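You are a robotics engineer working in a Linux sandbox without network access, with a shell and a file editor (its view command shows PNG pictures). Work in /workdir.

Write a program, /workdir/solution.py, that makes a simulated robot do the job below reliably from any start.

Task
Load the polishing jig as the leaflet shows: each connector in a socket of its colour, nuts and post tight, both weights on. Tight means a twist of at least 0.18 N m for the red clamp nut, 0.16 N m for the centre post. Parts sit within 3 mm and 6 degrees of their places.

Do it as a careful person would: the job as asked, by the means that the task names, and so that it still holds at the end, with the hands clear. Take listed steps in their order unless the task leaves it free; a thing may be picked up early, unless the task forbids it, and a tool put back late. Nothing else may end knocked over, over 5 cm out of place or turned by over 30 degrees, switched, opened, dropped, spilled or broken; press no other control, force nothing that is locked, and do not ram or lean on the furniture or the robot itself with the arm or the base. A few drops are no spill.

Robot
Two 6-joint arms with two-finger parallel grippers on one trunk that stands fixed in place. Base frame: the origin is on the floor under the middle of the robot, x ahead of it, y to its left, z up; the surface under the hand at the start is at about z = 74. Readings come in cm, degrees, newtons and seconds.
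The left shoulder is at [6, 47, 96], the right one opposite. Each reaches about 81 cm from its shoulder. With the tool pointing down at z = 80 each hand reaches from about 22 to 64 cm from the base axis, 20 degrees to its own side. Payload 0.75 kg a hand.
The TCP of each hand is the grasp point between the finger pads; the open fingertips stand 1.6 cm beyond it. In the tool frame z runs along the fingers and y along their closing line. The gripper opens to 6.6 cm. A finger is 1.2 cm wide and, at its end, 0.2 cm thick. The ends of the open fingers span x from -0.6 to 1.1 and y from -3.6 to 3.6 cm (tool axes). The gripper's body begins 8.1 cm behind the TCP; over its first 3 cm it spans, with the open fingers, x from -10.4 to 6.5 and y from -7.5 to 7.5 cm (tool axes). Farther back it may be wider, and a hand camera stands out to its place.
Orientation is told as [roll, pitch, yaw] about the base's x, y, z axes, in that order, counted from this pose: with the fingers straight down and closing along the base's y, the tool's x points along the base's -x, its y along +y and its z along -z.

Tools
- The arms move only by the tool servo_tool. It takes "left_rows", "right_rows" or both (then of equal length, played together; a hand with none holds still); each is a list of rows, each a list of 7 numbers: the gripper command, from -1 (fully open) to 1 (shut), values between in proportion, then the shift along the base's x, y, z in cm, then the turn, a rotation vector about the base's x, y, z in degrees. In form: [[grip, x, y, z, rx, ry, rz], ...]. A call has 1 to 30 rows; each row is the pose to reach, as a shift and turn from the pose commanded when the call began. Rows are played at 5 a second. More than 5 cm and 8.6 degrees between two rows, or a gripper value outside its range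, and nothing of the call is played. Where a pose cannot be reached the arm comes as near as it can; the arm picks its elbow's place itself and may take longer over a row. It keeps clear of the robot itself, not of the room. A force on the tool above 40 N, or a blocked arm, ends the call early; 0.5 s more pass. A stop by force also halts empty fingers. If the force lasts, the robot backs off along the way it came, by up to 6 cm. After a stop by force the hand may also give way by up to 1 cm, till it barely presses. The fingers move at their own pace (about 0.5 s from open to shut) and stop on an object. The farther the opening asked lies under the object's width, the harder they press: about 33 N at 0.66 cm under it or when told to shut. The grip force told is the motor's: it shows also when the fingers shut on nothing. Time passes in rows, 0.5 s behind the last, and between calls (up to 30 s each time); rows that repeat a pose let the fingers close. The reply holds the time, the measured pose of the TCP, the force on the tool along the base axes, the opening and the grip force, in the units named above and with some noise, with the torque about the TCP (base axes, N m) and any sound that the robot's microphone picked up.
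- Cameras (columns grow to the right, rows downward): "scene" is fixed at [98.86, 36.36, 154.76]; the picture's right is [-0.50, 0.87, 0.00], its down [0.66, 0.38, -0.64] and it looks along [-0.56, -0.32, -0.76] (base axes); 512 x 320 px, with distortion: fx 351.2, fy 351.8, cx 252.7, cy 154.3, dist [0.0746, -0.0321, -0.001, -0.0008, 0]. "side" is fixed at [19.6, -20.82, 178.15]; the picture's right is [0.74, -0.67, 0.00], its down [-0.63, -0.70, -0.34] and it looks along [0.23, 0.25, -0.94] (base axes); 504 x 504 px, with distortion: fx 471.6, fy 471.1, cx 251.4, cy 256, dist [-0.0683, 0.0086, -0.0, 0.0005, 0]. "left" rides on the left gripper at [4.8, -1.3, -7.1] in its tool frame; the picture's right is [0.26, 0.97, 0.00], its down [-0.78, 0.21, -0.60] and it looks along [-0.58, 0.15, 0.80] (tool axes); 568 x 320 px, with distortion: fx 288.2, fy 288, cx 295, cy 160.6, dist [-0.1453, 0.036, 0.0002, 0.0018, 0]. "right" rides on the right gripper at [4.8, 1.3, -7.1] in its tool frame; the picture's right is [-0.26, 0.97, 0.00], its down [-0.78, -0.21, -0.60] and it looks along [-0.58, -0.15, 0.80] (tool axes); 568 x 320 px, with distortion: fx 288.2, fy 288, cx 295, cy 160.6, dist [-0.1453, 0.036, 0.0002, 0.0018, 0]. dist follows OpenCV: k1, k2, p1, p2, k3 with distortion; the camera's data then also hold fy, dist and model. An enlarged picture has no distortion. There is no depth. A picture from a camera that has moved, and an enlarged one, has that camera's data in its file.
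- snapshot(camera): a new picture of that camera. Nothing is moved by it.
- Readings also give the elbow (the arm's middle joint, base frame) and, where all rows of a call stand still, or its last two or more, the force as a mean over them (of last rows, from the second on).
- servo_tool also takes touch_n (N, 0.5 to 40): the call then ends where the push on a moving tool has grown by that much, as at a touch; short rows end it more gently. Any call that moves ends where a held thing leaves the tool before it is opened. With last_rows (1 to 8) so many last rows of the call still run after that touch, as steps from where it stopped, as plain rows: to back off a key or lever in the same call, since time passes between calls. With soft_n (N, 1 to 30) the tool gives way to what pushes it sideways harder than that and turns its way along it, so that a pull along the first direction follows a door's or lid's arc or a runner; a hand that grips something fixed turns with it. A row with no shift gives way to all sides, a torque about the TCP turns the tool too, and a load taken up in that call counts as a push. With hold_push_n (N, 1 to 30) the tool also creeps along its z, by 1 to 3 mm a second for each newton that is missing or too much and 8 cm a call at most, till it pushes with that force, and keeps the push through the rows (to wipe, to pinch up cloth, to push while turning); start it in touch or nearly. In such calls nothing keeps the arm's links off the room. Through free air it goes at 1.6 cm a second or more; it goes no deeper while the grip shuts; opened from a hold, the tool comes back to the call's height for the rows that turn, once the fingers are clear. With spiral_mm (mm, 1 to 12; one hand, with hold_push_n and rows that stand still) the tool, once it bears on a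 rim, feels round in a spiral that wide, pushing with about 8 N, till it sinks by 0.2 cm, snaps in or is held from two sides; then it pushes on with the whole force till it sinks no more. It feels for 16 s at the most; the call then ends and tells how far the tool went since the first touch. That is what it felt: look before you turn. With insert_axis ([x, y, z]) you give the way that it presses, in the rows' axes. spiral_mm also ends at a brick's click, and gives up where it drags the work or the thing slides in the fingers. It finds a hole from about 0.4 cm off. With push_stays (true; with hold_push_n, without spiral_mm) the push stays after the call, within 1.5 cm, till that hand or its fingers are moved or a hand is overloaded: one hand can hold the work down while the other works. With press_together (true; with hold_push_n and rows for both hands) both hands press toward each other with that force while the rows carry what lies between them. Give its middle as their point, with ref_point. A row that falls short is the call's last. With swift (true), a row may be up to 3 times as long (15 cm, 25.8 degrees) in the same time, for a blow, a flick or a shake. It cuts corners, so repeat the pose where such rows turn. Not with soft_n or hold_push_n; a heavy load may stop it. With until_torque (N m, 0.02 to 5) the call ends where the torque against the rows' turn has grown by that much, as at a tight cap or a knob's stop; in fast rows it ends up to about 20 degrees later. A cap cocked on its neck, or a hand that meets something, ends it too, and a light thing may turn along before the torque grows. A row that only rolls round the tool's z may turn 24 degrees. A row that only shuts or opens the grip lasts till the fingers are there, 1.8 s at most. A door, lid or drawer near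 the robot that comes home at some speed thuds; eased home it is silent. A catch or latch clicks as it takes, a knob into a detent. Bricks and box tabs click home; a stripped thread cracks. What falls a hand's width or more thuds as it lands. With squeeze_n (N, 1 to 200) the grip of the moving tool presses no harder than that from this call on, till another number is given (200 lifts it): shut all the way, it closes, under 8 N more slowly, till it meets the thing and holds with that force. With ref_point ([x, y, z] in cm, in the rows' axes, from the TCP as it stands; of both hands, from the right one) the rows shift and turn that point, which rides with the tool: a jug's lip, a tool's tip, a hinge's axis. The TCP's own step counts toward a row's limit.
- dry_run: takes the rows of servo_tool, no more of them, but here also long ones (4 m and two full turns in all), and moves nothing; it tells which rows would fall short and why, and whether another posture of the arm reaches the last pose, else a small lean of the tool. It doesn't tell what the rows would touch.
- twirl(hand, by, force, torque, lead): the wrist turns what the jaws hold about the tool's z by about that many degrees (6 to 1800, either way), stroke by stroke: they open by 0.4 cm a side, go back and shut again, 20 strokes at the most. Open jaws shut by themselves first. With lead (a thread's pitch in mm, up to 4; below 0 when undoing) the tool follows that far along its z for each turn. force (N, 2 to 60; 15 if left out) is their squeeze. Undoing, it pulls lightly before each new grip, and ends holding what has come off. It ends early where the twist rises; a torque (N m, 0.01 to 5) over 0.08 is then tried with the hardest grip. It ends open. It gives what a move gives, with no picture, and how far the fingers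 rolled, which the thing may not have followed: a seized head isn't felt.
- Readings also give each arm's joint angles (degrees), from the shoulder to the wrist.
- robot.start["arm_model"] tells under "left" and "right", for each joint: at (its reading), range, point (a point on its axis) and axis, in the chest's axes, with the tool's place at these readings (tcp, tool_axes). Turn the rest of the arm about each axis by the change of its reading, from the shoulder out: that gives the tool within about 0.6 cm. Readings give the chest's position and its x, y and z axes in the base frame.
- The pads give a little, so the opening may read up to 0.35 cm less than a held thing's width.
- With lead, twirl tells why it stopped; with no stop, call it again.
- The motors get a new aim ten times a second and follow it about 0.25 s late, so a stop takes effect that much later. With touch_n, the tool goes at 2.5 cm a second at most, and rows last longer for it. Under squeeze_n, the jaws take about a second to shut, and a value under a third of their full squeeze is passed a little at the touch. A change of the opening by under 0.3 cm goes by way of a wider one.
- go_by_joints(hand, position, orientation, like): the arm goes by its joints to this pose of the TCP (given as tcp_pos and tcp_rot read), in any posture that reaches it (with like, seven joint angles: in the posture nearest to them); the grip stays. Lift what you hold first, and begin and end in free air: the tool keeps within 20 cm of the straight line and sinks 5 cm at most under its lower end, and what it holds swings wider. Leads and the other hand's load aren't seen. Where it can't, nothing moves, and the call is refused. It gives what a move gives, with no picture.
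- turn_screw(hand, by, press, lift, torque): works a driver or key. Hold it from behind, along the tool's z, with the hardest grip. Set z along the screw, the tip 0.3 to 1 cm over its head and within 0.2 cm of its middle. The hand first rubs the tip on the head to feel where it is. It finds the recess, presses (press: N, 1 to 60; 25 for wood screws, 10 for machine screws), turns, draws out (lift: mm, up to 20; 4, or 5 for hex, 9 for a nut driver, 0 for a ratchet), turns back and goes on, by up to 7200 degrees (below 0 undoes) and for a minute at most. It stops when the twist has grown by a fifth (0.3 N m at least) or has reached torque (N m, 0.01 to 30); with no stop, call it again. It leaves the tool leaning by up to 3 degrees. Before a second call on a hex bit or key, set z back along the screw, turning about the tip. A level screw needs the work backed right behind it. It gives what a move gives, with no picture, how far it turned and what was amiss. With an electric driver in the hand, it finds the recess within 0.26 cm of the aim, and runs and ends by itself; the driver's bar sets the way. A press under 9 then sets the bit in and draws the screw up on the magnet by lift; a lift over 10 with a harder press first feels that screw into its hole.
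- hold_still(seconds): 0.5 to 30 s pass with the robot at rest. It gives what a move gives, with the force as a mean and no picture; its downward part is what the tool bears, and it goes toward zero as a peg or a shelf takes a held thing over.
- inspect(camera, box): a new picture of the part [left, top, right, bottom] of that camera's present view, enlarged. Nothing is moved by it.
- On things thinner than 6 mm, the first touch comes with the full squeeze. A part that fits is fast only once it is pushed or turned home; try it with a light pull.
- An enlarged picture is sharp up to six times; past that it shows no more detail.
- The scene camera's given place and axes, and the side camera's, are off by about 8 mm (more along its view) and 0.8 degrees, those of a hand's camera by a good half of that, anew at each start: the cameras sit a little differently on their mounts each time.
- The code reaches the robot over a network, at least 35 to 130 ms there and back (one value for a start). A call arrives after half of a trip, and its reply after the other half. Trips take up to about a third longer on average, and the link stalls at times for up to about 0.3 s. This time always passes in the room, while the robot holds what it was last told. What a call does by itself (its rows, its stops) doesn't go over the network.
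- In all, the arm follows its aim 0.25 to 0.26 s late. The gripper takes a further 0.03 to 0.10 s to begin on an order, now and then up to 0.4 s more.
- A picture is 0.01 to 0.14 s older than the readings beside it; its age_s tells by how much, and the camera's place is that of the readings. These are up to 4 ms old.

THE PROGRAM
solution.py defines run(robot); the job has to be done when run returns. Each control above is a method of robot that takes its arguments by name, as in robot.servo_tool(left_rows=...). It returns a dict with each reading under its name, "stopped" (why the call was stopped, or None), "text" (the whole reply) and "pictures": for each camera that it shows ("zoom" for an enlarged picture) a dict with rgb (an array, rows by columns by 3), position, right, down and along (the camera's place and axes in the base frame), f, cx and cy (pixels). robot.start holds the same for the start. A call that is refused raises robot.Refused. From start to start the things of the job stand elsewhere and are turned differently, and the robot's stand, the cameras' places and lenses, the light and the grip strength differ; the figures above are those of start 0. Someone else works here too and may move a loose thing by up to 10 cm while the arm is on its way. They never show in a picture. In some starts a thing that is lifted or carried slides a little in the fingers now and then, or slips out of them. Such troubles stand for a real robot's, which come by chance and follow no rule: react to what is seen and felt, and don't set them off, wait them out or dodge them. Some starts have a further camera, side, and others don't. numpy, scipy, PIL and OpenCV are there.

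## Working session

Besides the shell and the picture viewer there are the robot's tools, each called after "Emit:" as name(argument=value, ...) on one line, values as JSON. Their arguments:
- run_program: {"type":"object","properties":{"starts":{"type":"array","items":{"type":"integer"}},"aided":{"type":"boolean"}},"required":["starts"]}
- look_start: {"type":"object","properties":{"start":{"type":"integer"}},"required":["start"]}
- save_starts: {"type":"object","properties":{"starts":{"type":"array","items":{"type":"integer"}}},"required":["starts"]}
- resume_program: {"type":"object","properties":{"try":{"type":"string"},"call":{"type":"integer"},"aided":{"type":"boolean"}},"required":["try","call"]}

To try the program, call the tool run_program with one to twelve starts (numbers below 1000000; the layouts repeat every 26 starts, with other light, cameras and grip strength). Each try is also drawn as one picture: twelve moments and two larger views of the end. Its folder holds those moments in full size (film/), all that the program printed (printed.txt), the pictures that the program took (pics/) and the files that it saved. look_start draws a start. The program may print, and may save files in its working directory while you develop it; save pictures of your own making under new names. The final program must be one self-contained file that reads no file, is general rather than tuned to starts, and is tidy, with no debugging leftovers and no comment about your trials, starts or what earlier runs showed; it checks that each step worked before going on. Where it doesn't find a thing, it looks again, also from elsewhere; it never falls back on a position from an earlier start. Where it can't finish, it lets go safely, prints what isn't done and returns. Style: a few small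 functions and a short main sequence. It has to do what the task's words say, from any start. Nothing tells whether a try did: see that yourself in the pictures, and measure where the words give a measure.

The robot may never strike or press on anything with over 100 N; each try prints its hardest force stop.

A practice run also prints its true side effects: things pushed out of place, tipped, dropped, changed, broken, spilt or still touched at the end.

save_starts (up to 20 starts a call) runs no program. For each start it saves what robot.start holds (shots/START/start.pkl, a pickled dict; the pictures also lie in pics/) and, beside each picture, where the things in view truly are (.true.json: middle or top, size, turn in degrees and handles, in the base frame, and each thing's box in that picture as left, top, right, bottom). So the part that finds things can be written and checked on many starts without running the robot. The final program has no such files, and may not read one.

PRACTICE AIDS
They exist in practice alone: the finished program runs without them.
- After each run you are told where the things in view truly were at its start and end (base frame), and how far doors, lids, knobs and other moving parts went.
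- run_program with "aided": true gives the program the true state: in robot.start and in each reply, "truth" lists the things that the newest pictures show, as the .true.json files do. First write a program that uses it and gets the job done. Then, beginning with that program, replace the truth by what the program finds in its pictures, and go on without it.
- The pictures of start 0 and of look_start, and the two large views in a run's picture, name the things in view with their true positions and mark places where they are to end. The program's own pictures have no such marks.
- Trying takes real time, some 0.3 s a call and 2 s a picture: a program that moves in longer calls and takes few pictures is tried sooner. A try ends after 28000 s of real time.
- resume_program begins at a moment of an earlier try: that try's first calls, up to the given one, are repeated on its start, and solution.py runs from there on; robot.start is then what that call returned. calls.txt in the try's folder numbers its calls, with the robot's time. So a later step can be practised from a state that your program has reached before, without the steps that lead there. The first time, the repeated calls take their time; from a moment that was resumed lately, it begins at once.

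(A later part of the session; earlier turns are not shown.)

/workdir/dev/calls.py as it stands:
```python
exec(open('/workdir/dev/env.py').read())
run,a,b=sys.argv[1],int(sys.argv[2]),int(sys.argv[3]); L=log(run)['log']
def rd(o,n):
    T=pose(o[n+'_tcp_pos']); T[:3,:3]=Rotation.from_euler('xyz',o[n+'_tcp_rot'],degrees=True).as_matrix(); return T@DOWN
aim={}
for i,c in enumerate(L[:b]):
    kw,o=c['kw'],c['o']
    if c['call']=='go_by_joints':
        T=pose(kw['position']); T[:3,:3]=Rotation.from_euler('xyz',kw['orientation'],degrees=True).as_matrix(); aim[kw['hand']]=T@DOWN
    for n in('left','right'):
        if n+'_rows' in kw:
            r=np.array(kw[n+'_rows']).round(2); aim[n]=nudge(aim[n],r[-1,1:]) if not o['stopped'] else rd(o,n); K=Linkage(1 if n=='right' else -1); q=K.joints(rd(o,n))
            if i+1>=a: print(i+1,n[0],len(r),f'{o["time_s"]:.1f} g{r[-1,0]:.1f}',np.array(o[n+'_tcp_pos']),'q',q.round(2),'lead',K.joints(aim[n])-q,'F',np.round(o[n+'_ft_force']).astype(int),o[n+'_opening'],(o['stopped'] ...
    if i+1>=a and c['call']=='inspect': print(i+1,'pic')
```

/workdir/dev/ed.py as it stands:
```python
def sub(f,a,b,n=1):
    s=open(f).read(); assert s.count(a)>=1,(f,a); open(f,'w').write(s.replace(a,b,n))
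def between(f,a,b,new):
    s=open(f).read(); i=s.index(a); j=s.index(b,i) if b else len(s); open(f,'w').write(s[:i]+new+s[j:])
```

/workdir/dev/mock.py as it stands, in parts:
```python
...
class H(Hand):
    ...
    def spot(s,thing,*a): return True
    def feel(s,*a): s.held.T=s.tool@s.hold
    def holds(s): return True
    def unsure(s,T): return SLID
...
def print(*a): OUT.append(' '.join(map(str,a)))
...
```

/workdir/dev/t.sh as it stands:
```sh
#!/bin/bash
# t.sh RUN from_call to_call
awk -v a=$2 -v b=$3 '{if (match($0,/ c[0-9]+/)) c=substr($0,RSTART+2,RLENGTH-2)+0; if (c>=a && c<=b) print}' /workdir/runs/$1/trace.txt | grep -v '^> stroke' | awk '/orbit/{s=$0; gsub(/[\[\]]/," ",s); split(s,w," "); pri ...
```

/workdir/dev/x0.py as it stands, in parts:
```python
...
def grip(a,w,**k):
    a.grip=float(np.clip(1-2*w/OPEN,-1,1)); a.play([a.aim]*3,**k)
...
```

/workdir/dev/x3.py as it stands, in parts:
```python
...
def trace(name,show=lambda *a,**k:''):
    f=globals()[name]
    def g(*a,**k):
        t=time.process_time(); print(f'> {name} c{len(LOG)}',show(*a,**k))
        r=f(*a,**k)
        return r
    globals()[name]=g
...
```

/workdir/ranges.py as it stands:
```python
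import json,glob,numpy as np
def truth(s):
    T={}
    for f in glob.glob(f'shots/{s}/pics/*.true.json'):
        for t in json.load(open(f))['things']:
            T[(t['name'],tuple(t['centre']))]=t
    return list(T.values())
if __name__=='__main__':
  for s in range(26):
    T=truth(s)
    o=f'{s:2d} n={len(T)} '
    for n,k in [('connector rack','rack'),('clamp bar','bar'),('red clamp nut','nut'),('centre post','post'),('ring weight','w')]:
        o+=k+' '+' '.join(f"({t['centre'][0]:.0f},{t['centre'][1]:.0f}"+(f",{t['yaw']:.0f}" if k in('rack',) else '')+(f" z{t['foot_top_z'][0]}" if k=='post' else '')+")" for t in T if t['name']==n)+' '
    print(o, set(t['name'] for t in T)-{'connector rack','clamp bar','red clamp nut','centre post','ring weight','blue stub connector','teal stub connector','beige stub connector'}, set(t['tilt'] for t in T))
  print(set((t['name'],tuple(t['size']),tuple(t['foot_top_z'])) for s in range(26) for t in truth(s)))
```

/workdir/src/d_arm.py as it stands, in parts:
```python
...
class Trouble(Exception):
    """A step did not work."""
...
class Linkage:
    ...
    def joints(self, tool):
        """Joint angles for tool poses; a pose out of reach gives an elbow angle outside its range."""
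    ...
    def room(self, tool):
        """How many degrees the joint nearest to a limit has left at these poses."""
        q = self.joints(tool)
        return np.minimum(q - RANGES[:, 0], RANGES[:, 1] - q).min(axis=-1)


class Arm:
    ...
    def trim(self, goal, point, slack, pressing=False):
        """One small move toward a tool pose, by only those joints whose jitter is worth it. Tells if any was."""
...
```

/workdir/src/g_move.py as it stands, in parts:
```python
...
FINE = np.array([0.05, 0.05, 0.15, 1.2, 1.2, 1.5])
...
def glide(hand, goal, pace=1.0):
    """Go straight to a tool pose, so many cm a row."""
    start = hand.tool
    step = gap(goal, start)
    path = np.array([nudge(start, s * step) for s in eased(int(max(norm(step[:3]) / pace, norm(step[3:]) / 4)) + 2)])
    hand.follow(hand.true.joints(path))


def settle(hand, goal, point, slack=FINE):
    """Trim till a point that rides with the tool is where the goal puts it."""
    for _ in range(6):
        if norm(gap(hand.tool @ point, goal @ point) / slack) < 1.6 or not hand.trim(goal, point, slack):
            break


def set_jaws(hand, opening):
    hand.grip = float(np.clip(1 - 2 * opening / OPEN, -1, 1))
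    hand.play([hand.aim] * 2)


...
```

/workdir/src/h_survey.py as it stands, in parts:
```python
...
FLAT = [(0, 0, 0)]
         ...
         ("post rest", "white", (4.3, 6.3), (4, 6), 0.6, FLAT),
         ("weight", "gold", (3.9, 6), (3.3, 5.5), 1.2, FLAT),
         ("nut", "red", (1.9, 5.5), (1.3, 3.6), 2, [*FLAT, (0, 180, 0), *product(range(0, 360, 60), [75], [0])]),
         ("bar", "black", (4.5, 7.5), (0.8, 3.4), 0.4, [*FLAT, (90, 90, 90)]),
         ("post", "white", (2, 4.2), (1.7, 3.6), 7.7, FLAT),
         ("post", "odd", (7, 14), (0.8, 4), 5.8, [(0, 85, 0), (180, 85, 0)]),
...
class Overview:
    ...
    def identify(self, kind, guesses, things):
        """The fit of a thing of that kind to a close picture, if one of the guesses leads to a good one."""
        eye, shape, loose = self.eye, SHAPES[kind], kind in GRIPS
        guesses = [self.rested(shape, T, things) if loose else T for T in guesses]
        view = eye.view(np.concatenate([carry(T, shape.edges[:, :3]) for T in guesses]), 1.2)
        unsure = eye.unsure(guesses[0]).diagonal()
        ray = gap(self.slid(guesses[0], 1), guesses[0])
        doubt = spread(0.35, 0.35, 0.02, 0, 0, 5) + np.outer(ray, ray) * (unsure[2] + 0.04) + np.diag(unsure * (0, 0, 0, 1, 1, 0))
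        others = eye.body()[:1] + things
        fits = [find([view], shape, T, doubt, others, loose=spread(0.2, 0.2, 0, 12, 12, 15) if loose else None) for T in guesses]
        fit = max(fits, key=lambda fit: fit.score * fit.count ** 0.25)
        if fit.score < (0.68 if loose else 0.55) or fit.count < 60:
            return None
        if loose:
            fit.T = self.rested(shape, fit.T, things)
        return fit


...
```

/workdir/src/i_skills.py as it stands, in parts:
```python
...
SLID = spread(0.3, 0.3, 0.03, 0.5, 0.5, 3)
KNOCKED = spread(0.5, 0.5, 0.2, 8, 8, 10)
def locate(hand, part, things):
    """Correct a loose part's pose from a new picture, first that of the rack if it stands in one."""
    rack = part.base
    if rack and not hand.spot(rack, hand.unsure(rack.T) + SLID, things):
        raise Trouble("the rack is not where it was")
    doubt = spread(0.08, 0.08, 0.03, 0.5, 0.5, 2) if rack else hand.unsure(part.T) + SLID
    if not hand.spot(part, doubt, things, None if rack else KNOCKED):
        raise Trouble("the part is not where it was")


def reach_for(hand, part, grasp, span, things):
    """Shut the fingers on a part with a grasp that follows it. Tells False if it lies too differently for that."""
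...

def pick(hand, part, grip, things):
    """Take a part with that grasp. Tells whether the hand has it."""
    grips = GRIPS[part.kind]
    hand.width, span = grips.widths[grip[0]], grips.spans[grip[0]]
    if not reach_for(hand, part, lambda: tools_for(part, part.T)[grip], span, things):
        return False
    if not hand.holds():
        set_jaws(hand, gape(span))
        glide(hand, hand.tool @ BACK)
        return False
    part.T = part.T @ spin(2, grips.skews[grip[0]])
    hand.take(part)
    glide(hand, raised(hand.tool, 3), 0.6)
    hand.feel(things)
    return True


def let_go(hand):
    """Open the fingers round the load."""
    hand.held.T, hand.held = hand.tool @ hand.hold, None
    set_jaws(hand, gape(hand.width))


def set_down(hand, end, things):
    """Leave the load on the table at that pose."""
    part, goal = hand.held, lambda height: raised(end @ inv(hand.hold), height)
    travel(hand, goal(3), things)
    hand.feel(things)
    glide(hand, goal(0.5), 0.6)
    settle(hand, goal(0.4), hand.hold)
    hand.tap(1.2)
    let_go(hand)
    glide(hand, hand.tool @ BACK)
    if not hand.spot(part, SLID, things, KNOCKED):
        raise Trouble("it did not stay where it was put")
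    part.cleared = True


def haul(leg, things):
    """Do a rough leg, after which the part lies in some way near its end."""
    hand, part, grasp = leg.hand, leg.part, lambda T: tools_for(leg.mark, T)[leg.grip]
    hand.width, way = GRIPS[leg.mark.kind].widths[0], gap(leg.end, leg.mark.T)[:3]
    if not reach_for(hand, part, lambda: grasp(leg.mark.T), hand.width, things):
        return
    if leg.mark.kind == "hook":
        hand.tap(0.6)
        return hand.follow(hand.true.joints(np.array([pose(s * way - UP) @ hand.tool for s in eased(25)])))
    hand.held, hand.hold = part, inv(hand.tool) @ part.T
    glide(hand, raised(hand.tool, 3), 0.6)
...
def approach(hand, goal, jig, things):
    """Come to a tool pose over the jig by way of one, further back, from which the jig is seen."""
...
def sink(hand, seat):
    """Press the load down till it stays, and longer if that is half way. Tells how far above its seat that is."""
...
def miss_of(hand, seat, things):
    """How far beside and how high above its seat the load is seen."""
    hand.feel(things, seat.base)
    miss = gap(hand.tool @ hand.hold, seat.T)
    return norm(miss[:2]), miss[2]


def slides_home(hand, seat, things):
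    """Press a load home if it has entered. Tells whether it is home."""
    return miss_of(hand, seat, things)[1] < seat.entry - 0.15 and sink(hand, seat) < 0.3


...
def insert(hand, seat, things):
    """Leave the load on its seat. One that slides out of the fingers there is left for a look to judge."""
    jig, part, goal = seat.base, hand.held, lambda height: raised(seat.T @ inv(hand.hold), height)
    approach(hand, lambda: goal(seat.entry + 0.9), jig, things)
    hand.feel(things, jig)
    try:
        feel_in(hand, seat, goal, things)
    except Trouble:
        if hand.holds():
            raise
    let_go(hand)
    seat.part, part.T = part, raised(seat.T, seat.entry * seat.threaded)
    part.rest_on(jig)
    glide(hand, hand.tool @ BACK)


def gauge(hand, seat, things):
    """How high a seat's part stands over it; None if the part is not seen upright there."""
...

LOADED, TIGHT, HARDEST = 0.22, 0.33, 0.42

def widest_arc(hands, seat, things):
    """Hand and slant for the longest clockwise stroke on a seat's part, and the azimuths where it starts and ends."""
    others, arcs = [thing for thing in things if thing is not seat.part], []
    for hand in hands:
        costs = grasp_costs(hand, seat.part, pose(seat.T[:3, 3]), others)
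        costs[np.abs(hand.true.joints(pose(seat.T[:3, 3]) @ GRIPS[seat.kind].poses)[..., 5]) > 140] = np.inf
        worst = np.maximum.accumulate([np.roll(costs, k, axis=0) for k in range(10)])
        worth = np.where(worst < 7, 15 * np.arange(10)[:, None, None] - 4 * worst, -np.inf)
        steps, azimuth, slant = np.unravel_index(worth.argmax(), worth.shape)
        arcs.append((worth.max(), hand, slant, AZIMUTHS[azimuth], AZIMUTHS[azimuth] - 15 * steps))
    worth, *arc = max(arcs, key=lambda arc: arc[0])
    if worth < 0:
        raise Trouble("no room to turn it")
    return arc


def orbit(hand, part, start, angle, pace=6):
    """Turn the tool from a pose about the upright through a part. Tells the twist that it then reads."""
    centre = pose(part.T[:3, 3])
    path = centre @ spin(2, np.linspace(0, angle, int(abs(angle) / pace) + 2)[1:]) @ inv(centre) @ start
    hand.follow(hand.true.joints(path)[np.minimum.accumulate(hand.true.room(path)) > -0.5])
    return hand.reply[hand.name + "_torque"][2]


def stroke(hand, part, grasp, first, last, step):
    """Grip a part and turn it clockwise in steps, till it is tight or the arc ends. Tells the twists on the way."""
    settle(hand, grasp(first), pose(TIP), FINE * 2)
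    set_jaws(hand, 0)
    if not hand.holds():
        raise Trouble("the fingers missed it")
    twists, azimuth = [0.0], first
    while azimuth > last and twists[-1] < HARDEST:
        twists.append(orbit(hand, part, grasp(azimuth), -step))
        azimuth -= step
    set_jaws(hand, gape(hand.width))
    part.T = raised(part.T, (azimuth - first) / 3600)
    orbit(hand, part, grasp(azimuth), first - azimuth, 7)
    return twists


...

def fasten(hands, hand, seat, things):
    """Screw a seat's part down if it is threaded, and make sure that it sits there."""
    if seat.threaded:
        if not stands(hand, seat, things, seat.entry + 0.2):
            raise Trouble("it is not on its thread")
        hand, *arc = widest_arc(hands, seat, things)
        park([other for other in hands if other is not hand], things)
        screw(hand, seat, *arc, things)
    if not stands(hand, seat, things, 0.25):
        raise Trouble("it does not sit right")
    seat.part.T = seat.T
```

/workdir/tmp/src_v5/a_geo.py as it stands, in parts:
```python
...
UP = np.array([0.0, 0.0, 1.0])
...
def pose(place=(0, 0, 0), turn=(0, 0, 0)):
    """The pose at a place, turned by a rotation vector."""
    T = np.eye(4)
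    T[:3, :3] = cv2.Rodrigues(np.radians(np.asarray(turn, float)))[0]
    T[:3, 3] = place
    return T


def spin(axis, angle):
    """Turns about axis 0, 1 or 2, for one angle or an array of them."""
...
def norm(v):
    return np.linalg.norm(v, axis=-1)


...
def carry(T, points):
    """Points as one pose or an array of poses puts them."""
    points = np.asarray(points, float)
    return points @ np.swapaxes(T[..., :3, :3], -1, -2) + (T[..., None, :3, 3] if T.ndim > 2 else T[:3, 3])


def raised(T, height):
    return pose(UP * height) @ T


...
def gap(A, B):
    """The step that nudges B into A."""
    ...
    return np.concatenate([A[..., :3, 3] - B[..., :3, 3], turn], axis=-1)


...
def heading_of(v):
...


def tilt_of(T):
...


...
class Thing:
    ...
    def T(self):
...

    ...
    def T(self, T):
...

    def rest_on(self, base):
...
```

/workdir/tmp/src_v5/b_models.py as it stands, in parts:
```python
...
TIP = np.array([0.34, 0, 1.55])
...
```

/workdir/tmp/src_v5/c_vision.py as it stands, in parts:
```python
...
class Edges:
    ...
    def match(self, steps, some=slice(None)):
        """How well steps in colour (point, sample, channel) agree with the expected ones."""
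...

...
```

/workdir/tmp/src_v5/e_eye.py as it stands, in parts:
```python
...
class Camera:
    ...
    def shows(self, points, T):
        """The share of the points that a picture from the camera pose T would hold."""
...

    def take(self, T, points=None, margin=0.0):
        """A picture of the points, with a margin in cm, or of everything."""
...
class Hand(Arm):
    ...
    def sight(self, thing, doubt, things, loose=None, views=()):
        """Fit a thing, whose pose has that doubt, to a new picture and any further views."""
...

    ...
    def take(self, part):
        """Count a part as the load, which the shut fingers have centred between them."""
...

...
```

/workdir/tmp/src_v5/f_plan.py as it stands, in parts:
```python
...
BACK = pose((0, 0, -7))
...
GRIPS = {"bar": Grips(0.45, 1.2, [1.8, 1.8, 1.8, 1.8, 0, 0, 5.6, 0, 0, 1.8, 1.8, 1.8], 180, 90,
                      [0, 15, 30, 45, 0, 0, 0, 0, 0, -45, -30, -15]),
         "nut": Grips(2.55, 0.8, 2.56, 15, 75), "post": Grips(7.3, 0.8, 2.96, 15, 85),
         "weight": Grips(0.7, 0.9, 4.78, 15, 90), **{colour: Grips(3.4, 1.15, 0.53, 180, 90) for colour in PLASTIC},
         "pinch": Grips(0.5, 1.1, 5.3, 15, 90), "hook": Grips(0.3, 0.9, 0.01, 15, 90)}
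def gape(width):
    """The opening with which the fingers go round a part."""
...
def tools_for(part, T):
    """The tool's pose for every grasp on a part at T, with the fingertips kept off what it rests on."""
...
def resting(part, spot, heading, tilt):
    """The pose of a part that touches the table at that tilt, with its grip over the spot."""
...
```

```bash
cd /workdir; python3 dev/calls.py 030_start43 1520 1543 | cut -c1-200; python3 dev/calls.py 030_start43 1836 1846 | cut -c1-200;  dev/t.sh 030_start43 1800 1850 | head -40
```

```text
1520 r 19 2240.5 g1.0 [53.95 -6.33 82.82] q [ 42.23  42.1   82.21 -25.67  14.1   28.38] lead [ 0.38 -1.24 -0.55 -0.9   0.06  0.76] F [ 4  1 -7] 2.45 
1521 r 10 2243.0 g1.0 [54.28 -6.13 83.81] q [ 52.74  55.7   55.3  -52.43  59.78  89.34] lead [ 0.24 -0.17 -1.37  0.06  0.72 -0.27] F [-4 -7  2] 2.45 
1522 r 2 2244.2 g-0.2 [54.21 -6.01 83.87] q [ 52.85  55.83  54.85 -52.15  60.13  89.39] lead [ 0.12 -0.31 -0.92 -0.22  0.37 -0.33] F [-5 -7  1] 3.85 
1523 r 8 2246.6 g-0.2 [54.02 -6.21 83.04] q [ 42.61  42.07  82.04 -30.03  14.43  33.33] lead [-0.02 -2.92  0.02 -1.22 -0.3   1.16] F [ 4  4 -3] 3.85 
1524 r 5 2248.2 g-0.2 [ 51.57 -11.26  79.34] q [ 40.28  39.56  92.6  -30.33  12.55   1.67] lead [-0.14 -2.75  0.04  0.31 -0.15 -0.32] F [ 5  5 -3] 3.85 
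1525 r 4 2249.7 g-0.2 [ 51.53 -10.92  79.52] q [ 40.24  39.55  92.06 -25.28  12.66 -14.48] lead [ 0.04 -1.77 -0.59 -0.02 -0.26  0.04] F [-1 -1 -1] 3.85 
1526 r 5 2251.3 g-0.2 [53.12 -5.78 83.46] q [ 40.32  40.74  83.56  12.59  12.52 -45.43] lead [-0.07 -0.22 -1.04  1.4  -0.   -1.3 ] F [-4 -5  2] 3.85 
1527 r 4 2252.7 g-0.2 [52.54 -5.95 83.49] q [ 38.77  42.73  74.79  16.21  30.87 -55.61] lead [-0.14 -0.14 -1.13 -0.35  0.46  0.3 ] F [-6 -4  2] 3.85 
1528 r 3 2253.8 g-0.2 [52.89 -5.64 83.58] q [ 35.49  46.91  66.14  28.03  43.41 -70.42] lead [-0.25 -0.26 -0.84  0.74  0.21 -0.78] F [-6 -5  1] 3.85 
1529 r 3 2255.2 g-0.2 [53.3  -6.16 83.41] q [ 31.65  51.45  59.13  37.86  54.21 -83.29] lead [-0.13 -0.1  -1.22  0.19  0.65  0.01] F [-7 -5  1] 3.85 
1530 r 2 2256.3 g1.0 [53.47 -6.17 83.47] q [ 31.53  51.57  58.87  38.03  54.17 -83.4 ] lead [-0.01 -0.22 -0.96  0.02  0.69  0.12] F [-1 -1  0] 2.42 
1531 r 23 2261.5 g1.0 [54.41 -6.28 84.03] q [ 45.93  42.81  79.55 -53.14  23.87  66.46] lead [ 0.43  0.42 -1.03 -0.3   0.51  0.29] F [-6 -7  5] 2.43 
1532 r 6 2263.3 g1.0 [54.46 -6.13 84.57] q [ 52.73  55.22  55.07 -52.91  60.17  89.19] lead [ 0.24  0.33 -1.12  0.52  0.29 -0.08] F [ -8 -10   6] 2.43 
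1533 r 2 2264.3 g-0.2 [54.17 -5.98 83.93] q [ 52.99  55.9   54.76 -52.51  60.4   89.26] lead [-0.02 -0.34 -0.81  0.12  0.06 -0.15] F [-4 -7  1] 3.83 
1534 r 8 2266.6 g-0.2 [54.06 -6.16 83.01] q [ 42.67  42.18  82.07 -31.45  14.15  34.78] lead [-0.08 -2.99  0.    0.06 -0.05 -0.15] F [ 4  5 -2] 3.83 
1535 r 5 2268.3 g-0.2 [ 51.6  -11.66  79.11] q [ 40.13  39.59  93.07 -33.14  12.54   4.63] lead [-0.23 -2.79 -0.07  1.75 -0.15 -2.01] F [ 4  5 -4] 3.83 
1536 r 4 2269.8 g-0.2 [ 51.68 -11.31  79.37] q [ 40.12  39.6   92.39 -29.29  12.7  -11.05] lead [ 0.01 -1.78 -0.62  0.19 -0.31 -0.14] F [-2 -2 -1] 3.83 
1537 r 3 2271.0 g-0.2 [ 51.48 -10.35  79.78] q [ 40.15  39.59  91.32 -17.48  12.58 -24.29] lead [-0.02 -0.21 -0.76  0.02 -0.18 -0.08] F [-4 -4  2] 3.83 
1538 r 4 2272.5 g-0.2 [53.17 -5.69 83.31] q [ 40.15  41.12  83.03  14.93  13.07 -50.04] lead [-0.   -0.42 -0.3   0.96 -0.63 -0.84] F [-4 -3  1] 3.83 
1539 r 4 2273.8 g-0.2 [52.51 -5.94 83.52] q [ 38.24  43.12  73.79  18.68  32.76 -58.94] lead [-0.23 -0.23 -1.11  0.12  0.67 -0.3 ] F [-6 -5  1] 3.83 
1540 r 4 2275.2 g-0.2 [53.   -5.77 83.59] q [ 34.59  47.68  64.88  30.6   45.57 -73.93] lead [-0.11 -0.28 -0.8   0.4   0.15 -0.21] F [-7 -4  1] 3.83 
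1541 r 2 2276.4 g1.0 [52.78 -5.31 83.81] q [ 34.88  47.83  64.29  31.16  46.1  -74.08] lead [-0.41 -0.44 -0.21 -0.17 -0.38 -0.06] F [-5 -2  2] 0.0 
1543 r 2 2278.6 g-0.2 [52.98 -5.51 83.78] q [ 34.69  47.81  64.36  30.98  45.88 -73.99] lead [-0.21 -0.42 -0.29  0.01 -0.17 -0.15] F [-2 -2  2] 3.9 
1836 r 19 2771.1 g-0.8 [ 39.7  -28.99  81.4 ] q [  11.05   23.21  117.78   47.92   49.2  -119.64] lead [ 0.   -2.32  0.12 -0.   -0.13  0.28] F [ 5  1 -3] 6.1 
1837 pic
1838 r 6 2773.4 g-0.8 [ 39.5  -26.83  78.02] q [  14.11   28.96  117.41   54.32   44.63 -125.  ] lead [ 0.12  0.04 -0.65  0.47 -0.18 -0.4 ] F [-2 -2  2] 6.1 
1839 pic
1840 r 6 2775.4 g-0.8 [ 39.56 -25.33  75.99] q [  15.75   33.14  116.14   59.39   43.12 -129.15] lead [ 0.01  0.05 -0.66  0.41  0.16 -0.28] F [-4 -2  3] 6.1 
1841 r 2 2776.6 g1.0 [ 39.59 -25.29  75.99] q [  15.79   33.2   116.     59.28   43.18 -129.06] lead [-0.04 -0.01 -0.51  0.52  0.09 -0.36] F [-4 -1  3] 4.73 
1842 r 7 2778.6 g1.0 [ 39.56 -25.41  78.61] q [  15.82   28.81  116.37   55.08   45.24 -123.25] lead [ 0.12 -2.66  0.05  0.02  0.38  0.04] F [ 4  1 -6] 4.73 
1843 pic
1844 r 30 2783.5 g1.0 [ 44.26 -16.68  85.87] q [ 33.99  22.69 102.29  18.87  35.51 -43.03] lead [0. 0. 0. 0. 0. 0.] F [1 0 2] 0.0 stopped in row 21 (right hand): the held thing left the tool
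1846 r 2 2785.7 g-0.8 [ 44.17 -16.82  85.78] q [ 33.93  22.69 102.37  18.62  35.82 -43.16] lead [ 0.05 -0.   -0.08  0.25 -0.31  0.14] F [ 0 -1  0] 6.12 
0/0.11 #554 c1810 jig* 0.89/81 [-0.15 -0.05 -0.17 -0.11 0.09 0.35]
 #555 c1811 jig* 0.86/695 [0.01 0.02 0.01 0.02 0.01 0.11]
 #556 c1812 post** 0.86/574 [-0.02 0.03 -0.05 -0.07 0.1 -0. ]
 < gauge c1812 0.1
0/0.34 75/0.35 60/0.3 45/0.35 30/0.32 15/0.31 0/0.5 #557 c1832 jig* 0.92/63 [-0.05 0.02 -0.05 -0.05 -0.1 -0.3 ]
 #558 c1833 jig* 0.88/696 [0.02 -0.05 -0.03 0.02 -0.01 -0.24]
 #559 c1834 post** 0.77/574 [-0.05 0.03 -0.05 0.13 0.28 0. ]
 < gauge c1834 0.0
 < stands c1834 True
CHECKPOINT s13 1834
== the lower weight c1834 tNone
 < clearing_leg c1834 None
 < next_leg c1834 cpu 193
> pick c1834 right weight az345 sl35 [37.86 -26.73 73.97] tilt 1
 #560 c1837 weight* 0.76/202 [-0.03 -0.51 -0.06 0.57 -0.17 0.07]
 #561 c1839 weight* 0.79/200 [0.06 -0. 0.03 1.3 0.3 -0.01]
 #562 c1843 weight* 0.82/196 [0.01 -0.09 0.11 0.21 -0.59 -0.02]
> insert c1843 the lower weight az91
Trouble with the lower weight: the arm was stopped in row 21 (right hand): the held thing left the tool; the commanded pose is now the measured one.
> recover c1844 
> survey c1849 []
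> survey c1849 []
> survey c1849 ['weight']
 #563 overview left [25.01 20.05 105.91]
 #564 overview left [39.94 10.1 105.94]
 #565 overview left [30.14 45.01 106.03]
```

```bash
cd /workdir; cat dev/mock.py; cat dev/ed.py; python3 - <<'E'
import glob,re,collections
S=collections.defaultdict(list)
for d in sorted(glob.glob('/workdir/runs/029_*')+glob.glob('/workdir/runs/030_*')):
    phase=''; best={}
    for l in open(d+'/trace.txt'):
        if l.startswith('> '): phase=l.split()[1]
        if l.startswith('CHECKPOINT'): phase=''
        m=re.match(r'\s+#(\d+) c(\d+) (.+?)\* ([\d.]+)/(\d+)',l)
        if m and phase=='survey' and m[3]!='jig':
            k=(m[3],m[2]); best[k]=max(best.get(k,(0,)),(float(m[4]),d.split('start')[1],m[1]))
    for (k,c),s in best.items(): S[k].append(s)
for k,v in S.items(): print(k,len(v),*[f'{s:.2f}'[1:]+(f'({r}#{i})' if .45<s<.68 else '') for s,r,i in sorted(v)][:70])
E
```

```text
exec(open('/workdir/dev/env.py').read())
from ranges import truth as _truth
JIGS=[(51,2),(51,2),(51,7),(56,2),(51,-8),(51,2),(51,-3),(51,-8),(51,2),(51,-8),(51,2),(51,-8),(56,7),(56,-3),(51,2),(56,-8),(51,-8),(56,-3),(51,-3),(51,2),(51,2),(51,-8),(51,-3),(56,2),(56,-3),(51,2)]
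KIND={'clamp bar':'bar','red clamp nut':'nut','centre post':'post','ring weight':'weight','blue stub connector':'blue','teal stub connector':'teal','beige stub connector':'beige'}
LEAF={0: (69.2, 6.4, 1.9), 1: (68.5, 1.6, -1.8), 2: (67.3, 3.0, -1.1), 3: (71.3, -5.8, 8.8), 4: (65.7, 1.6, -1.4), 5: (67.1, 5.0, -0.5), 6: (70.6, -2.8, 0.1), 7: (71.2, 1.6, 0.6), 8: (69.6, 1.7, 4.2), 9: (69.7, -7.4, -3.0), 10: (69.5, 7.6, -2.3), 11: (69.5, -5.2, -0.7), 12: (74.5, 4.4, 2.1), 13: (73.8, -15.9, 2.3), 14: (70.8, -0.7, 2.0), 15: (74.3, -7.8, 0.0), 16: (67.0, -2.7, 1.0), 17: (74.6, -4.5, 2.0), 18: (69.5, -2.6, -0.1), 19: (70.1, 1.2, -2.2), 20: (68.8, 3.8, 0.2), 21: (67.3, -14.2, -8.8), 22: (68.1, 2.4, -1.1), 23: (72.2, 6.6, 1.1), 24: (75.5, -4.5, 1.4), 25: (69.8, 3.1, 1.4)}
def layout(s):
    jx,jy=JIGS[s]; jig=Thing(SHAPES['jig'],pose((jx,jy,PLATE_TOP)),'jig'); mk=lambda k,x,y,a=0:Thing(SHAPES[k],pose((x,y,TABLE))@spin(2,a),k)
    th=[STAND,jig,mk('leaflet',*LEAF[s]),mk('nut rest',jx-6.5,jy-23.5,90),mk('post rest',jx+1.5,jy-16.5)]; seen=[]
    for t in _truth(s):
        if t['name'] in KIND and all(norm(np.array(t['centre'])-c)>.5 for c in seen):
            seen.append(np.array(t['centre'])); k=KIND[t['name']]; sh=SHAPES[k]
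            th.append(Thing(sh,pose(t['centre'])@spin(2,t['yaw'])@spin(1,t['tilt'])@pose(-(sh.low+sh.high)/2),k))
    C=[t for t in th if t.kind in PLASTIC]; rack=mk('rack',*np.mean([c.T[:2,3] for c in C],0),heading_of(C[0].T[:,0])); th.append(rack)
    for c in C: c.rest_on(rack)
    return th,jig
OUT=[]
class H(Hand):
    def __init__(s,side):
        s.onlooker=Thing(None,pose((99,36,155))); s.side=side; s.name='LR'[side>0]; s.true=s.told=Linkage(side); s.palm=palm_shape(side); s.joints=s.true.joints(parking(s)); s.opening=OPEN; s.held=None; s.hold=np.eye(4); s.width=0; s.shut=False
        s.mount=pose((4.8,1.3*side,-7.1)); s.mount[:3,:3]=Rotation.from_matrix(np.c_[(-.26*side,.97,0),(-.78,-.21*side,-.6),(-.58,-.15*side,.8)]).as_matrix()
        s.camera=Camera.__new__(Camera); s.camera.lens=np.array([[288.,0,295],[0,288,160],[0,0,1]]); s.camera.dist=np.zeros(5); s.camera.size=np.array([568,320]); s.target=None
    def follow(s,path):
        path=np.array(path); r=np.minimum(path-RANGES[:,0],RANGES[:,1]-path).min()
        fn=sys._getframe(2).f_code.co_name
        if r<-.5: OUT.append(f'[limit{r:.0f} {fn}]')
        others=[t for t in TH if t is not s.held and t is not s.target]; tools=s.true.tool(path)
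        for nm,sh in (('f',jaws(round(s.opening,2))),('p',s.palm)):
            c=clearance(sh,tools,others).min()
            if c<0: OUT.append(f'[{nm}{c:.1f} {fn} {min(others,key=lambda t:clearance(sh,tools,[t]).min()).kind}]')
        s.joints=path[-1]
    def swing(s,j): s.joints=j
    def spot(s,thing,*a): return True
    def feel(s,*a): s.held.T=s.tool@s.hold
    def holds(s): return True
    def unsure(s,T): return SLID
    def tap(s,d): pass
def set_jaws(h,o): h.opening=o if o else min(h.width,5.6)
def settle(h,goal,*a): h.follow([h.true.joints(goal)])
def sight_jig(*a): return True
def gauge(h,seat,th): seat.part.T=seat.T; return 0
def slides_home(h,seat,th): settle(h,seat.T@inv(h.hold)); return True
def miss_of(h,seat,th): h.feel(); return 0,0
def orbit(hand,part,start,angle,pace=6):
    c=pose(part.T[:3,3]); hand.follow(hand.true.joints(c@spin(2,np.linspace(0,angle,8))@inv(c)@start)); return .4 if abs(angle)<16 and pace==6 and 0 else 0
def screw(hand,seat,slant,first,last,things):
    part=seat.part; hand.target=part; grasp=lambda azimuth: pose(part.T[:3,3])@spin(2,azimuth)@GRIPS[part.kind].poses[0,slant]
    OUT.append(f'~{hand.name}{first-last}'); set_jaws(hand,gape(GRIPS[part.kind].widths[0])); approach(hand,lambda:grasp(first)@BACK,seat.base,things); glide(hand,grasp(first)); orbit(hand,part,grasp(first),last-first); orbit(hand,part,grasp(last),first-last); glide(hand,hand.tool@BACK)
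_pick,_sd,_leg,_cl=pick,set_down,next_leg,clearing_leg
def clearing_leg(hands,seats,things):
    r=_cl(hands,seats,things)
    if r: OUT.append('!'); return next_leg(hands,seats[0],things,r)
def next_leg(hands,seat,things,r=None):
    r=r or _leg(hands,seat,things); h,g,E,p=r.hand,r.grip,r.end,r.part; o=[t for t in things if t is not p]
    if r.mark: global LAST; LAST=r; OUT.append(f'HAUL {r.mark.kind} {gap(r.end,r.mark.T)[:2]} {p.kind} {h.name} az{AZIMUTHS[g[0]]} sl{SLANTS[g[1]]} {r.cost:.1f} {(r.mark.T-p.T)[:2,3]}'); h.target=p; return r
    OUT.append(f"{p.kind[:2]}:{h.name}{SLANTS[g[1]]}{'s'*(abs(GRIPS[p.kind].skews[g[0]])//15)}/{grasp_costs(h,p,p.T,o)[g]:.0f}+{grasp_costs(h,p,E,o)[GRIPS[p.kind].square[g[0]],g[1]]:.0f}"+('>' if E[2,3]<PLATE_TOP-.1 or norm(gap(E,seat.T)[:3])>.1 else '')); h.target=p; h.width=GRIPS[p.kind].widths[g[0]]; return r
def set_down(h,E,th):
    p=h.held; _sd(h,E,th); p.T=resting(p,carry(E,GRIPS[p.kind].point),heading_of(E[:,2]),GRIPS[p.kind].lying) if tilt_of(E)>95 else E
def recover(hands,part,things):
    if sys._getframe(1).f_code.co_name!='carry_out': raise Trouble('x')
    if LAST.mark.kind=='hook': part.T=pose(gap(LAST.end,LAST.mark.T)[:3])@part.T
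    part.T=raised(part.T,-height_of(part.shape,part.T))
    for h in hands:
        if h.tool[2,3]<TABLE+20: glide(h,h.tool@BACK)
    park(hands,things)
_p=print
def print(*a): OUT.append(' '.join(map(str,a)))
if __name__=='__main__':
  for s in eval(sys.argv[1]):
    TH,jig=layout(s); hands=[H(-1),H(1)]; OUT.clear(); t0=time.process_time()
    SE=seats_of(jig)
    for k,seat in enumerate(SE):
        try: fill(hands,SE[k:],TH)
        except Trouble:
            p=next(t for t in TH if t.kind==seat.kind and t.base is not jig) if not seat.part else seat.part
            p.rest_on(jig); p.T=seat.T
            for h in hands: h.held=None; h.joints=h.true.joints(parking(h))
    _p(s,JIGS[s],*OUT,f'cpu {time.process_time()-t0:.0f}',flush=True)
def sub(f,a,b,n=1):
    s=open(f).read(); assert s.count(a)>=1,(f,a); open(f,'w').write(s.replace(a,b,n))
def between(f,a,b,new):
    s=open(f).read(); i=s.index(a); j=s.index(b,i) if b else len(s); open(f,'w').write(s[:i]+new+s[j:])
leaflet 21 .42 .89 .94 .95 .95 .97 .97 .97 .97 .97 .98 .99 .99 .99 .00 .00 .00 .00 .00 .00 .00
rack 55 .63(15#23) .63(18#367) .64(15#23) .64(15#25) .64(18#23) .64(18#358) .65(18#25) .65(4#23) .65(6#23) .66(20#26) .66(43#23) .68 .69 .69 .69 .69 .69 .70 .70 .70 .70 .70 .71 .72 .72 .73 .73 .73 .73 .73 .74 .74 .74 .74 .74 .75 .75 .77 .77 .80 .81 .81 .82 .84 .84 .84 .84 .84 .85 .85 .86 .86 .87 .88 .90
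weight 46 .00 .65(15#59) .66(10#26) .68 .68 .69 .71 .72 .73 .74 .74 .74 .74 .75 .75 .75 .75 .75 .75 .75 .76 .77 .77 .77 .78 .79 .80 .80 .80 .81 .81 .82 .82 .83 .83 .83 .83 .83 .84 .84 .84 .85 .85 .86 .00 .00
bar 73 .66(29#56) .70 .82 .83 .88 .89 .90 .93 .94 .94 .94 .96 .96 .96 .96 .97 .97 .97 .98 .98 .98 .98 .98 .99 .99 .99 .99 .99 .99 .99 .99 .99 .99 .99 .99 .99 .99 .99 .99 .99 .99 .99 .99 .99 .99 .99 .99 .99 .99 .99 .99 .99 .99 .99 .00 .00 .00 .00 .00 .00 .00 .00 .00 .00 .00 .00 .00 .00 .00 .00
nut rest 20 .70 .71 .71 .71 .71 .71 .71 .72 .72 .73 .74 .77 .79 .80 .80 .81 .84 .86 .93 .93
post rest 24 .30 .36 .37 .45 .63(43#69) .64(22#69) .72 .75 .75 .78 .79 .79 .80 .82 .84 .85 .85 .85 .86 .87 .88 .90 .93 .93
nut 71 .47(43#84) .48(43#71) .51(43#53) .57(49#31) .67(43#89) .74 .75 .77 .78 .79 .80 .81 .82 .84 .84 .84 .86 .88 .89 .90 .91 .91 .91 .91 .91 .92 .92 .92 .92 .93 .93 .93 .93 .93 .93 .93 .93 .94 .94 .94 .94 .94 .94 .94 .94 .94 .94 .94 .94 .95 .95 .95 .95 .95 .95 .95 .95 .96 .96 .96 .96 .96 .96 .98 .98 .98 .98 .99 .99 .00
post 78 .00 .00 .00 .00 .00 .00 .00 .10 .10 .10 .11 .12 .14 .14 .14 .15 .15 .17 .18 .20 .20 .20 .20 .21 .23 .23 .23 .26 .26 .27 .27 .27 .28 .30 .33 .33 .33 .33 .34 .34 .36 .43 .45 .46(15#57) .47(21#43) .51(16#57) .64(10#65) .66(12#414) .66(8#65) .67(10#63) .68 .70 .71 .72 .75 .77 .85 .85 .86 .86 .87 .87 .88 .88 .88 .88 .89 .89 .89 .89
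beige 3 .23 .90 .97
nut* 6 .85 .86 .86 .86 .89 .90
```

```bash
cd /workdir; rm -rf tmp/src_v6; cp -r src tmp/src_v6; cat > tmp/e1.py <<'E'
import sys; sys.path.insert(0,'/workdir/dev')
from ed import *
f='/workdir/src/h_survey.py'
sub(f,'''         ("weight", "gold", (3.9, 6), (3.3, 5.5), 1.2, FLAT),
''','''         ("weight", "gold", (3.9, 6), (3.3, 5.5), 1.2, FLAT),
         ("weight", "white", (4.2, 5.3), (4, 5.1), 1.3, FLAT),
         ("weight", "odd", (5, 7), (4.6, 6), 0.8, FLAT),
''')
sub(f,'(0.68 if loose else 0.55)','(0.62 if loose else 0.55)')
f='/workdir/src/g_move.py'
sub(f,'''    for _ in range(6):
        if norm(gap(hand.tool @ point, goal @ point) / slack) < 1.6 or not hand.trim(goal, point, slack):
            break
''','''    for _ in range(6):
        miss = gap(hand.tool @ point, goal @ point)
        if norm(miss[:3]) > 2 or norm(miss[3:]) > 12:
            raise Trouble("the hand did not get there")
        if norm(miss / slack) < 1.6 or not hand.trim(goal, point, slack):
            break
''')
f='/workdir/src/i_skills.py'
sub(f,'things, None if rack else KNOCKED):','things, KNOCKED):')
between(f,'def pick(','def set_down(','''def let_go(hand):
    """Open the fingers round the load, and draw them back."""
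    if hand.held:
        hand.held.T, hand.held = hand.tool @ hand.hold, None
    set_jaws(hand, gape(hand.width))
    glide(hand, hand.tool @ BACK)


def pick(hand, part, grip, things):
    """Take a part with that grasp. Tells whether the hand has it; one that lifts its rack along is put back."""
    grips, rack = GRIPS[part.kind], part.base
    hand.width, span = grips.widths[grip[0]], grips.spans[grip[0]]
    if not reach_for(hand, part, lambda: tools_for(part, part.T)[grip], span, things):
        return False
    if not hand.holds():
        set_jaws(hand, gape(span))
        glide(hand, hand.tool @ BACK)
        return False
    part.T, start = part.T @ spin(2, grips.skews[grip[0]]), hand.tool
    hand.take(part)
    glide(hand, pose(3 * (part.T[:3, 2] if rack else UP)) @ start, 0.6)
    if rack and tilt_of(hand.sight(rack, hand.unsure(rack.T) + SLID, things, KNOCKED).T) > 5:
        glide(hand, start, 0.6)
        let_go(hand)
        part.rest_on(rack)
        return False
    hand.feel(things)
    return True


''')
sub(f,'''    let_go(hand)
    glide(hand, hand.tool @ BACK)
    if not hand.spot(part, SLID''','''    let_go(hand)
    if tilt_of(end) > 95:
        part.T = resting(part, carry(end, GRIPS[part.kind].point), heading_of(end[:, 2]), GRIPS[part.kind].lying)
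    if not hand.spot(part, SLID''')
sub(f,'''    part.rest_on(jig)
    glide(hand, hand.tool @ BACK)
''','''    part.rest_on(jig)
''')
sub(f,'''    return miss_of(hand, seat, things)[1] < seat.entry - 0.15 and sink(hand, seat) < 0.3
''','''    aside, above = miss_of(hand, seat, things)
    return above < seat.entry - (0.05 if aside < 0.15 else 0.15) and sink(hand, seat) < 0.3
''')
sub(f,'LOADED, TIGHT, HARDEST = 0.22, 0.33, 0.42','''# Twists in N m, beyond what the joints' friction shows.
LOADED, TIGHT, HARDEST = 0.08, 0.2, 0.35''')
sub(f,'''        costs[np.abs(hand.true.joints(pose(seat.T[:3, 3]) @ GRIPS[seat.kind].poses)[..., 5]) > 140] = np.inf
''','''        tools = pose(seat.T[:3, 3]) @ GRIPS[seat.kind].poses
        costs[(np.abs(hand.true.joints(tools)[..., 5]) > 140) | (hand.true.room(tools) < 4)] = np.inf
''')
between(f,'def stroke(','def fasten(','''def stroke(hand, part, grasp, idle, step):
    """Grip a part and turn it clockwise in steps, till it is tight or the arc ends. Tells the twists on the way."""
    first = azimuth = max(idle) + 15
    settle(hand, grasp(first), pose(TIP), FINE * 2)
    set_jaws(hand, 0)
    if not hand.holds():
        raise Trouble("the fingers missed it")
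    twists = []
    while azimuth - step in idle and max(twists, default=0) < HARDEST:
        twists.append(orbit(hand, part, grasp(azimuth), -step) - idle[azimuth - step])
        azimuth -= step
    set_jaws(hand, gape(hand.width))
    part.T = raised(part.T, (azimuth - first) / 3600)
    orbit(hand, part, grasp(azimuth), first - azimuth, 7)
    return twists


def screw(hand, seat, slant, first, last, things):
    """Turn a seat's part down its thread, in small steps near the end, till two strokes find it tight."""
    part, peaks = seat.part, []
    grasp = lambda azimuth: pose(part.T[:3, 3]) @ spin(2, azimuth) @ GRIPS[part.kind].poses[0, slant]
    hand.width = GRIPS[part.kind].widths[0]
    set_jaws(hand, gape(hand.width))
    approach(hand, lambda: grasp(first) @ BACK, seat.base, things)
    glide(hand, grasp(first), 0.8)
    idle = {azimuth - 15: orbit(hand, part, grasp(azimuth), -15) for azimuth in range(first, last, -15)}
    orbit(hand, part, grasp(last), first - last, 7)
    for turned in range(0, 3600, first - last):
        if turned % 450 < first - last:
            height = gauge(hand, seat, things)
            if height is not None and height > max(seat.entry + 0.15 - turned / 3600, 0.25):
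                raise Trouble("it does not go down its thread")
        twists = stroke(hand, part, grasp, idle, 15 if peaks or gap(part.T, seat.T)[2] < 0.09 else first - last)
        peaks = peaks + [max(twists)] if max(twists) > TIGHT or np.mean(twists) > LOADED else []
        if np.greater(peaks, TIGHT).sum() == 2 or len(peaks) == 7:
            if max(peaks) < TIGHT:
                print(f"The fingers slip on {seat.name} at {max(peaks):.2f} N m.")
            return glide(hand, hand.tool @ BACK)
    raise Trouble("it did not get tight")


''')
E
python3 tmp/e1.py; grep -n "let_go" src/*.py; sed -n '/^def haul/,/^# ----/p' src/i_skills.py
```

```text
src/f_plan.py:131:    for spot, heading, let_go, rest in ways:
src/f_plan.py:132:        poses, put = placings(hands, part, resting(part, spot, heading, let_go), others, AZIMUTHS)
src/f_plan.py:133:        take = put if rest == let_go else placings(hands, part, resting(part, spot, heading, rest), others, AZIMUTHS)[1]
src/i_skills.py:37:def let_go(hand):
src/i_skills.py:60:        let_go(hand)
src/i_skills.py:75:    let_go(hand)
src/i_skills.py:96:    let_go(hand)
src/i_skills.py:214:    let_go(hand)
def haul(leg, things):
    """Do a rough leg, after which the part lies in some way near its end."""
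    hand, part, grasp = leg.hand, leg.part, lambda T: tools_for(leg.mark, T)[leg.grip]
    hand.width, way = GRIPS[leg.mark.kind].widths[0], gap(leg.end, leg.mark.T)[:3]
    if not reach_for(hand, part, lambda: grasp(leg.mark.T), hand.width, things):
        return
    if leg.mark.kind == "hook":
        hand.tap(0.6)
        return hand.follow(hand.true.joints(np.array([pose(s * way - UP) @ hand.tool for s in eased(25)])))
    hand.held, hand.hold = part, inv(hand.tool) @ part.T
    glide(hand, raised(hand.tool, 3), 0.6)
    travel(hand, raised(grasp(leg.end), 3), things)
    glide(hand, raised(grasp(leg.end), 0.3), 0.6)
    let_go(hand)


# ---------------------------------------------------------------- fitting parts to the jig
```

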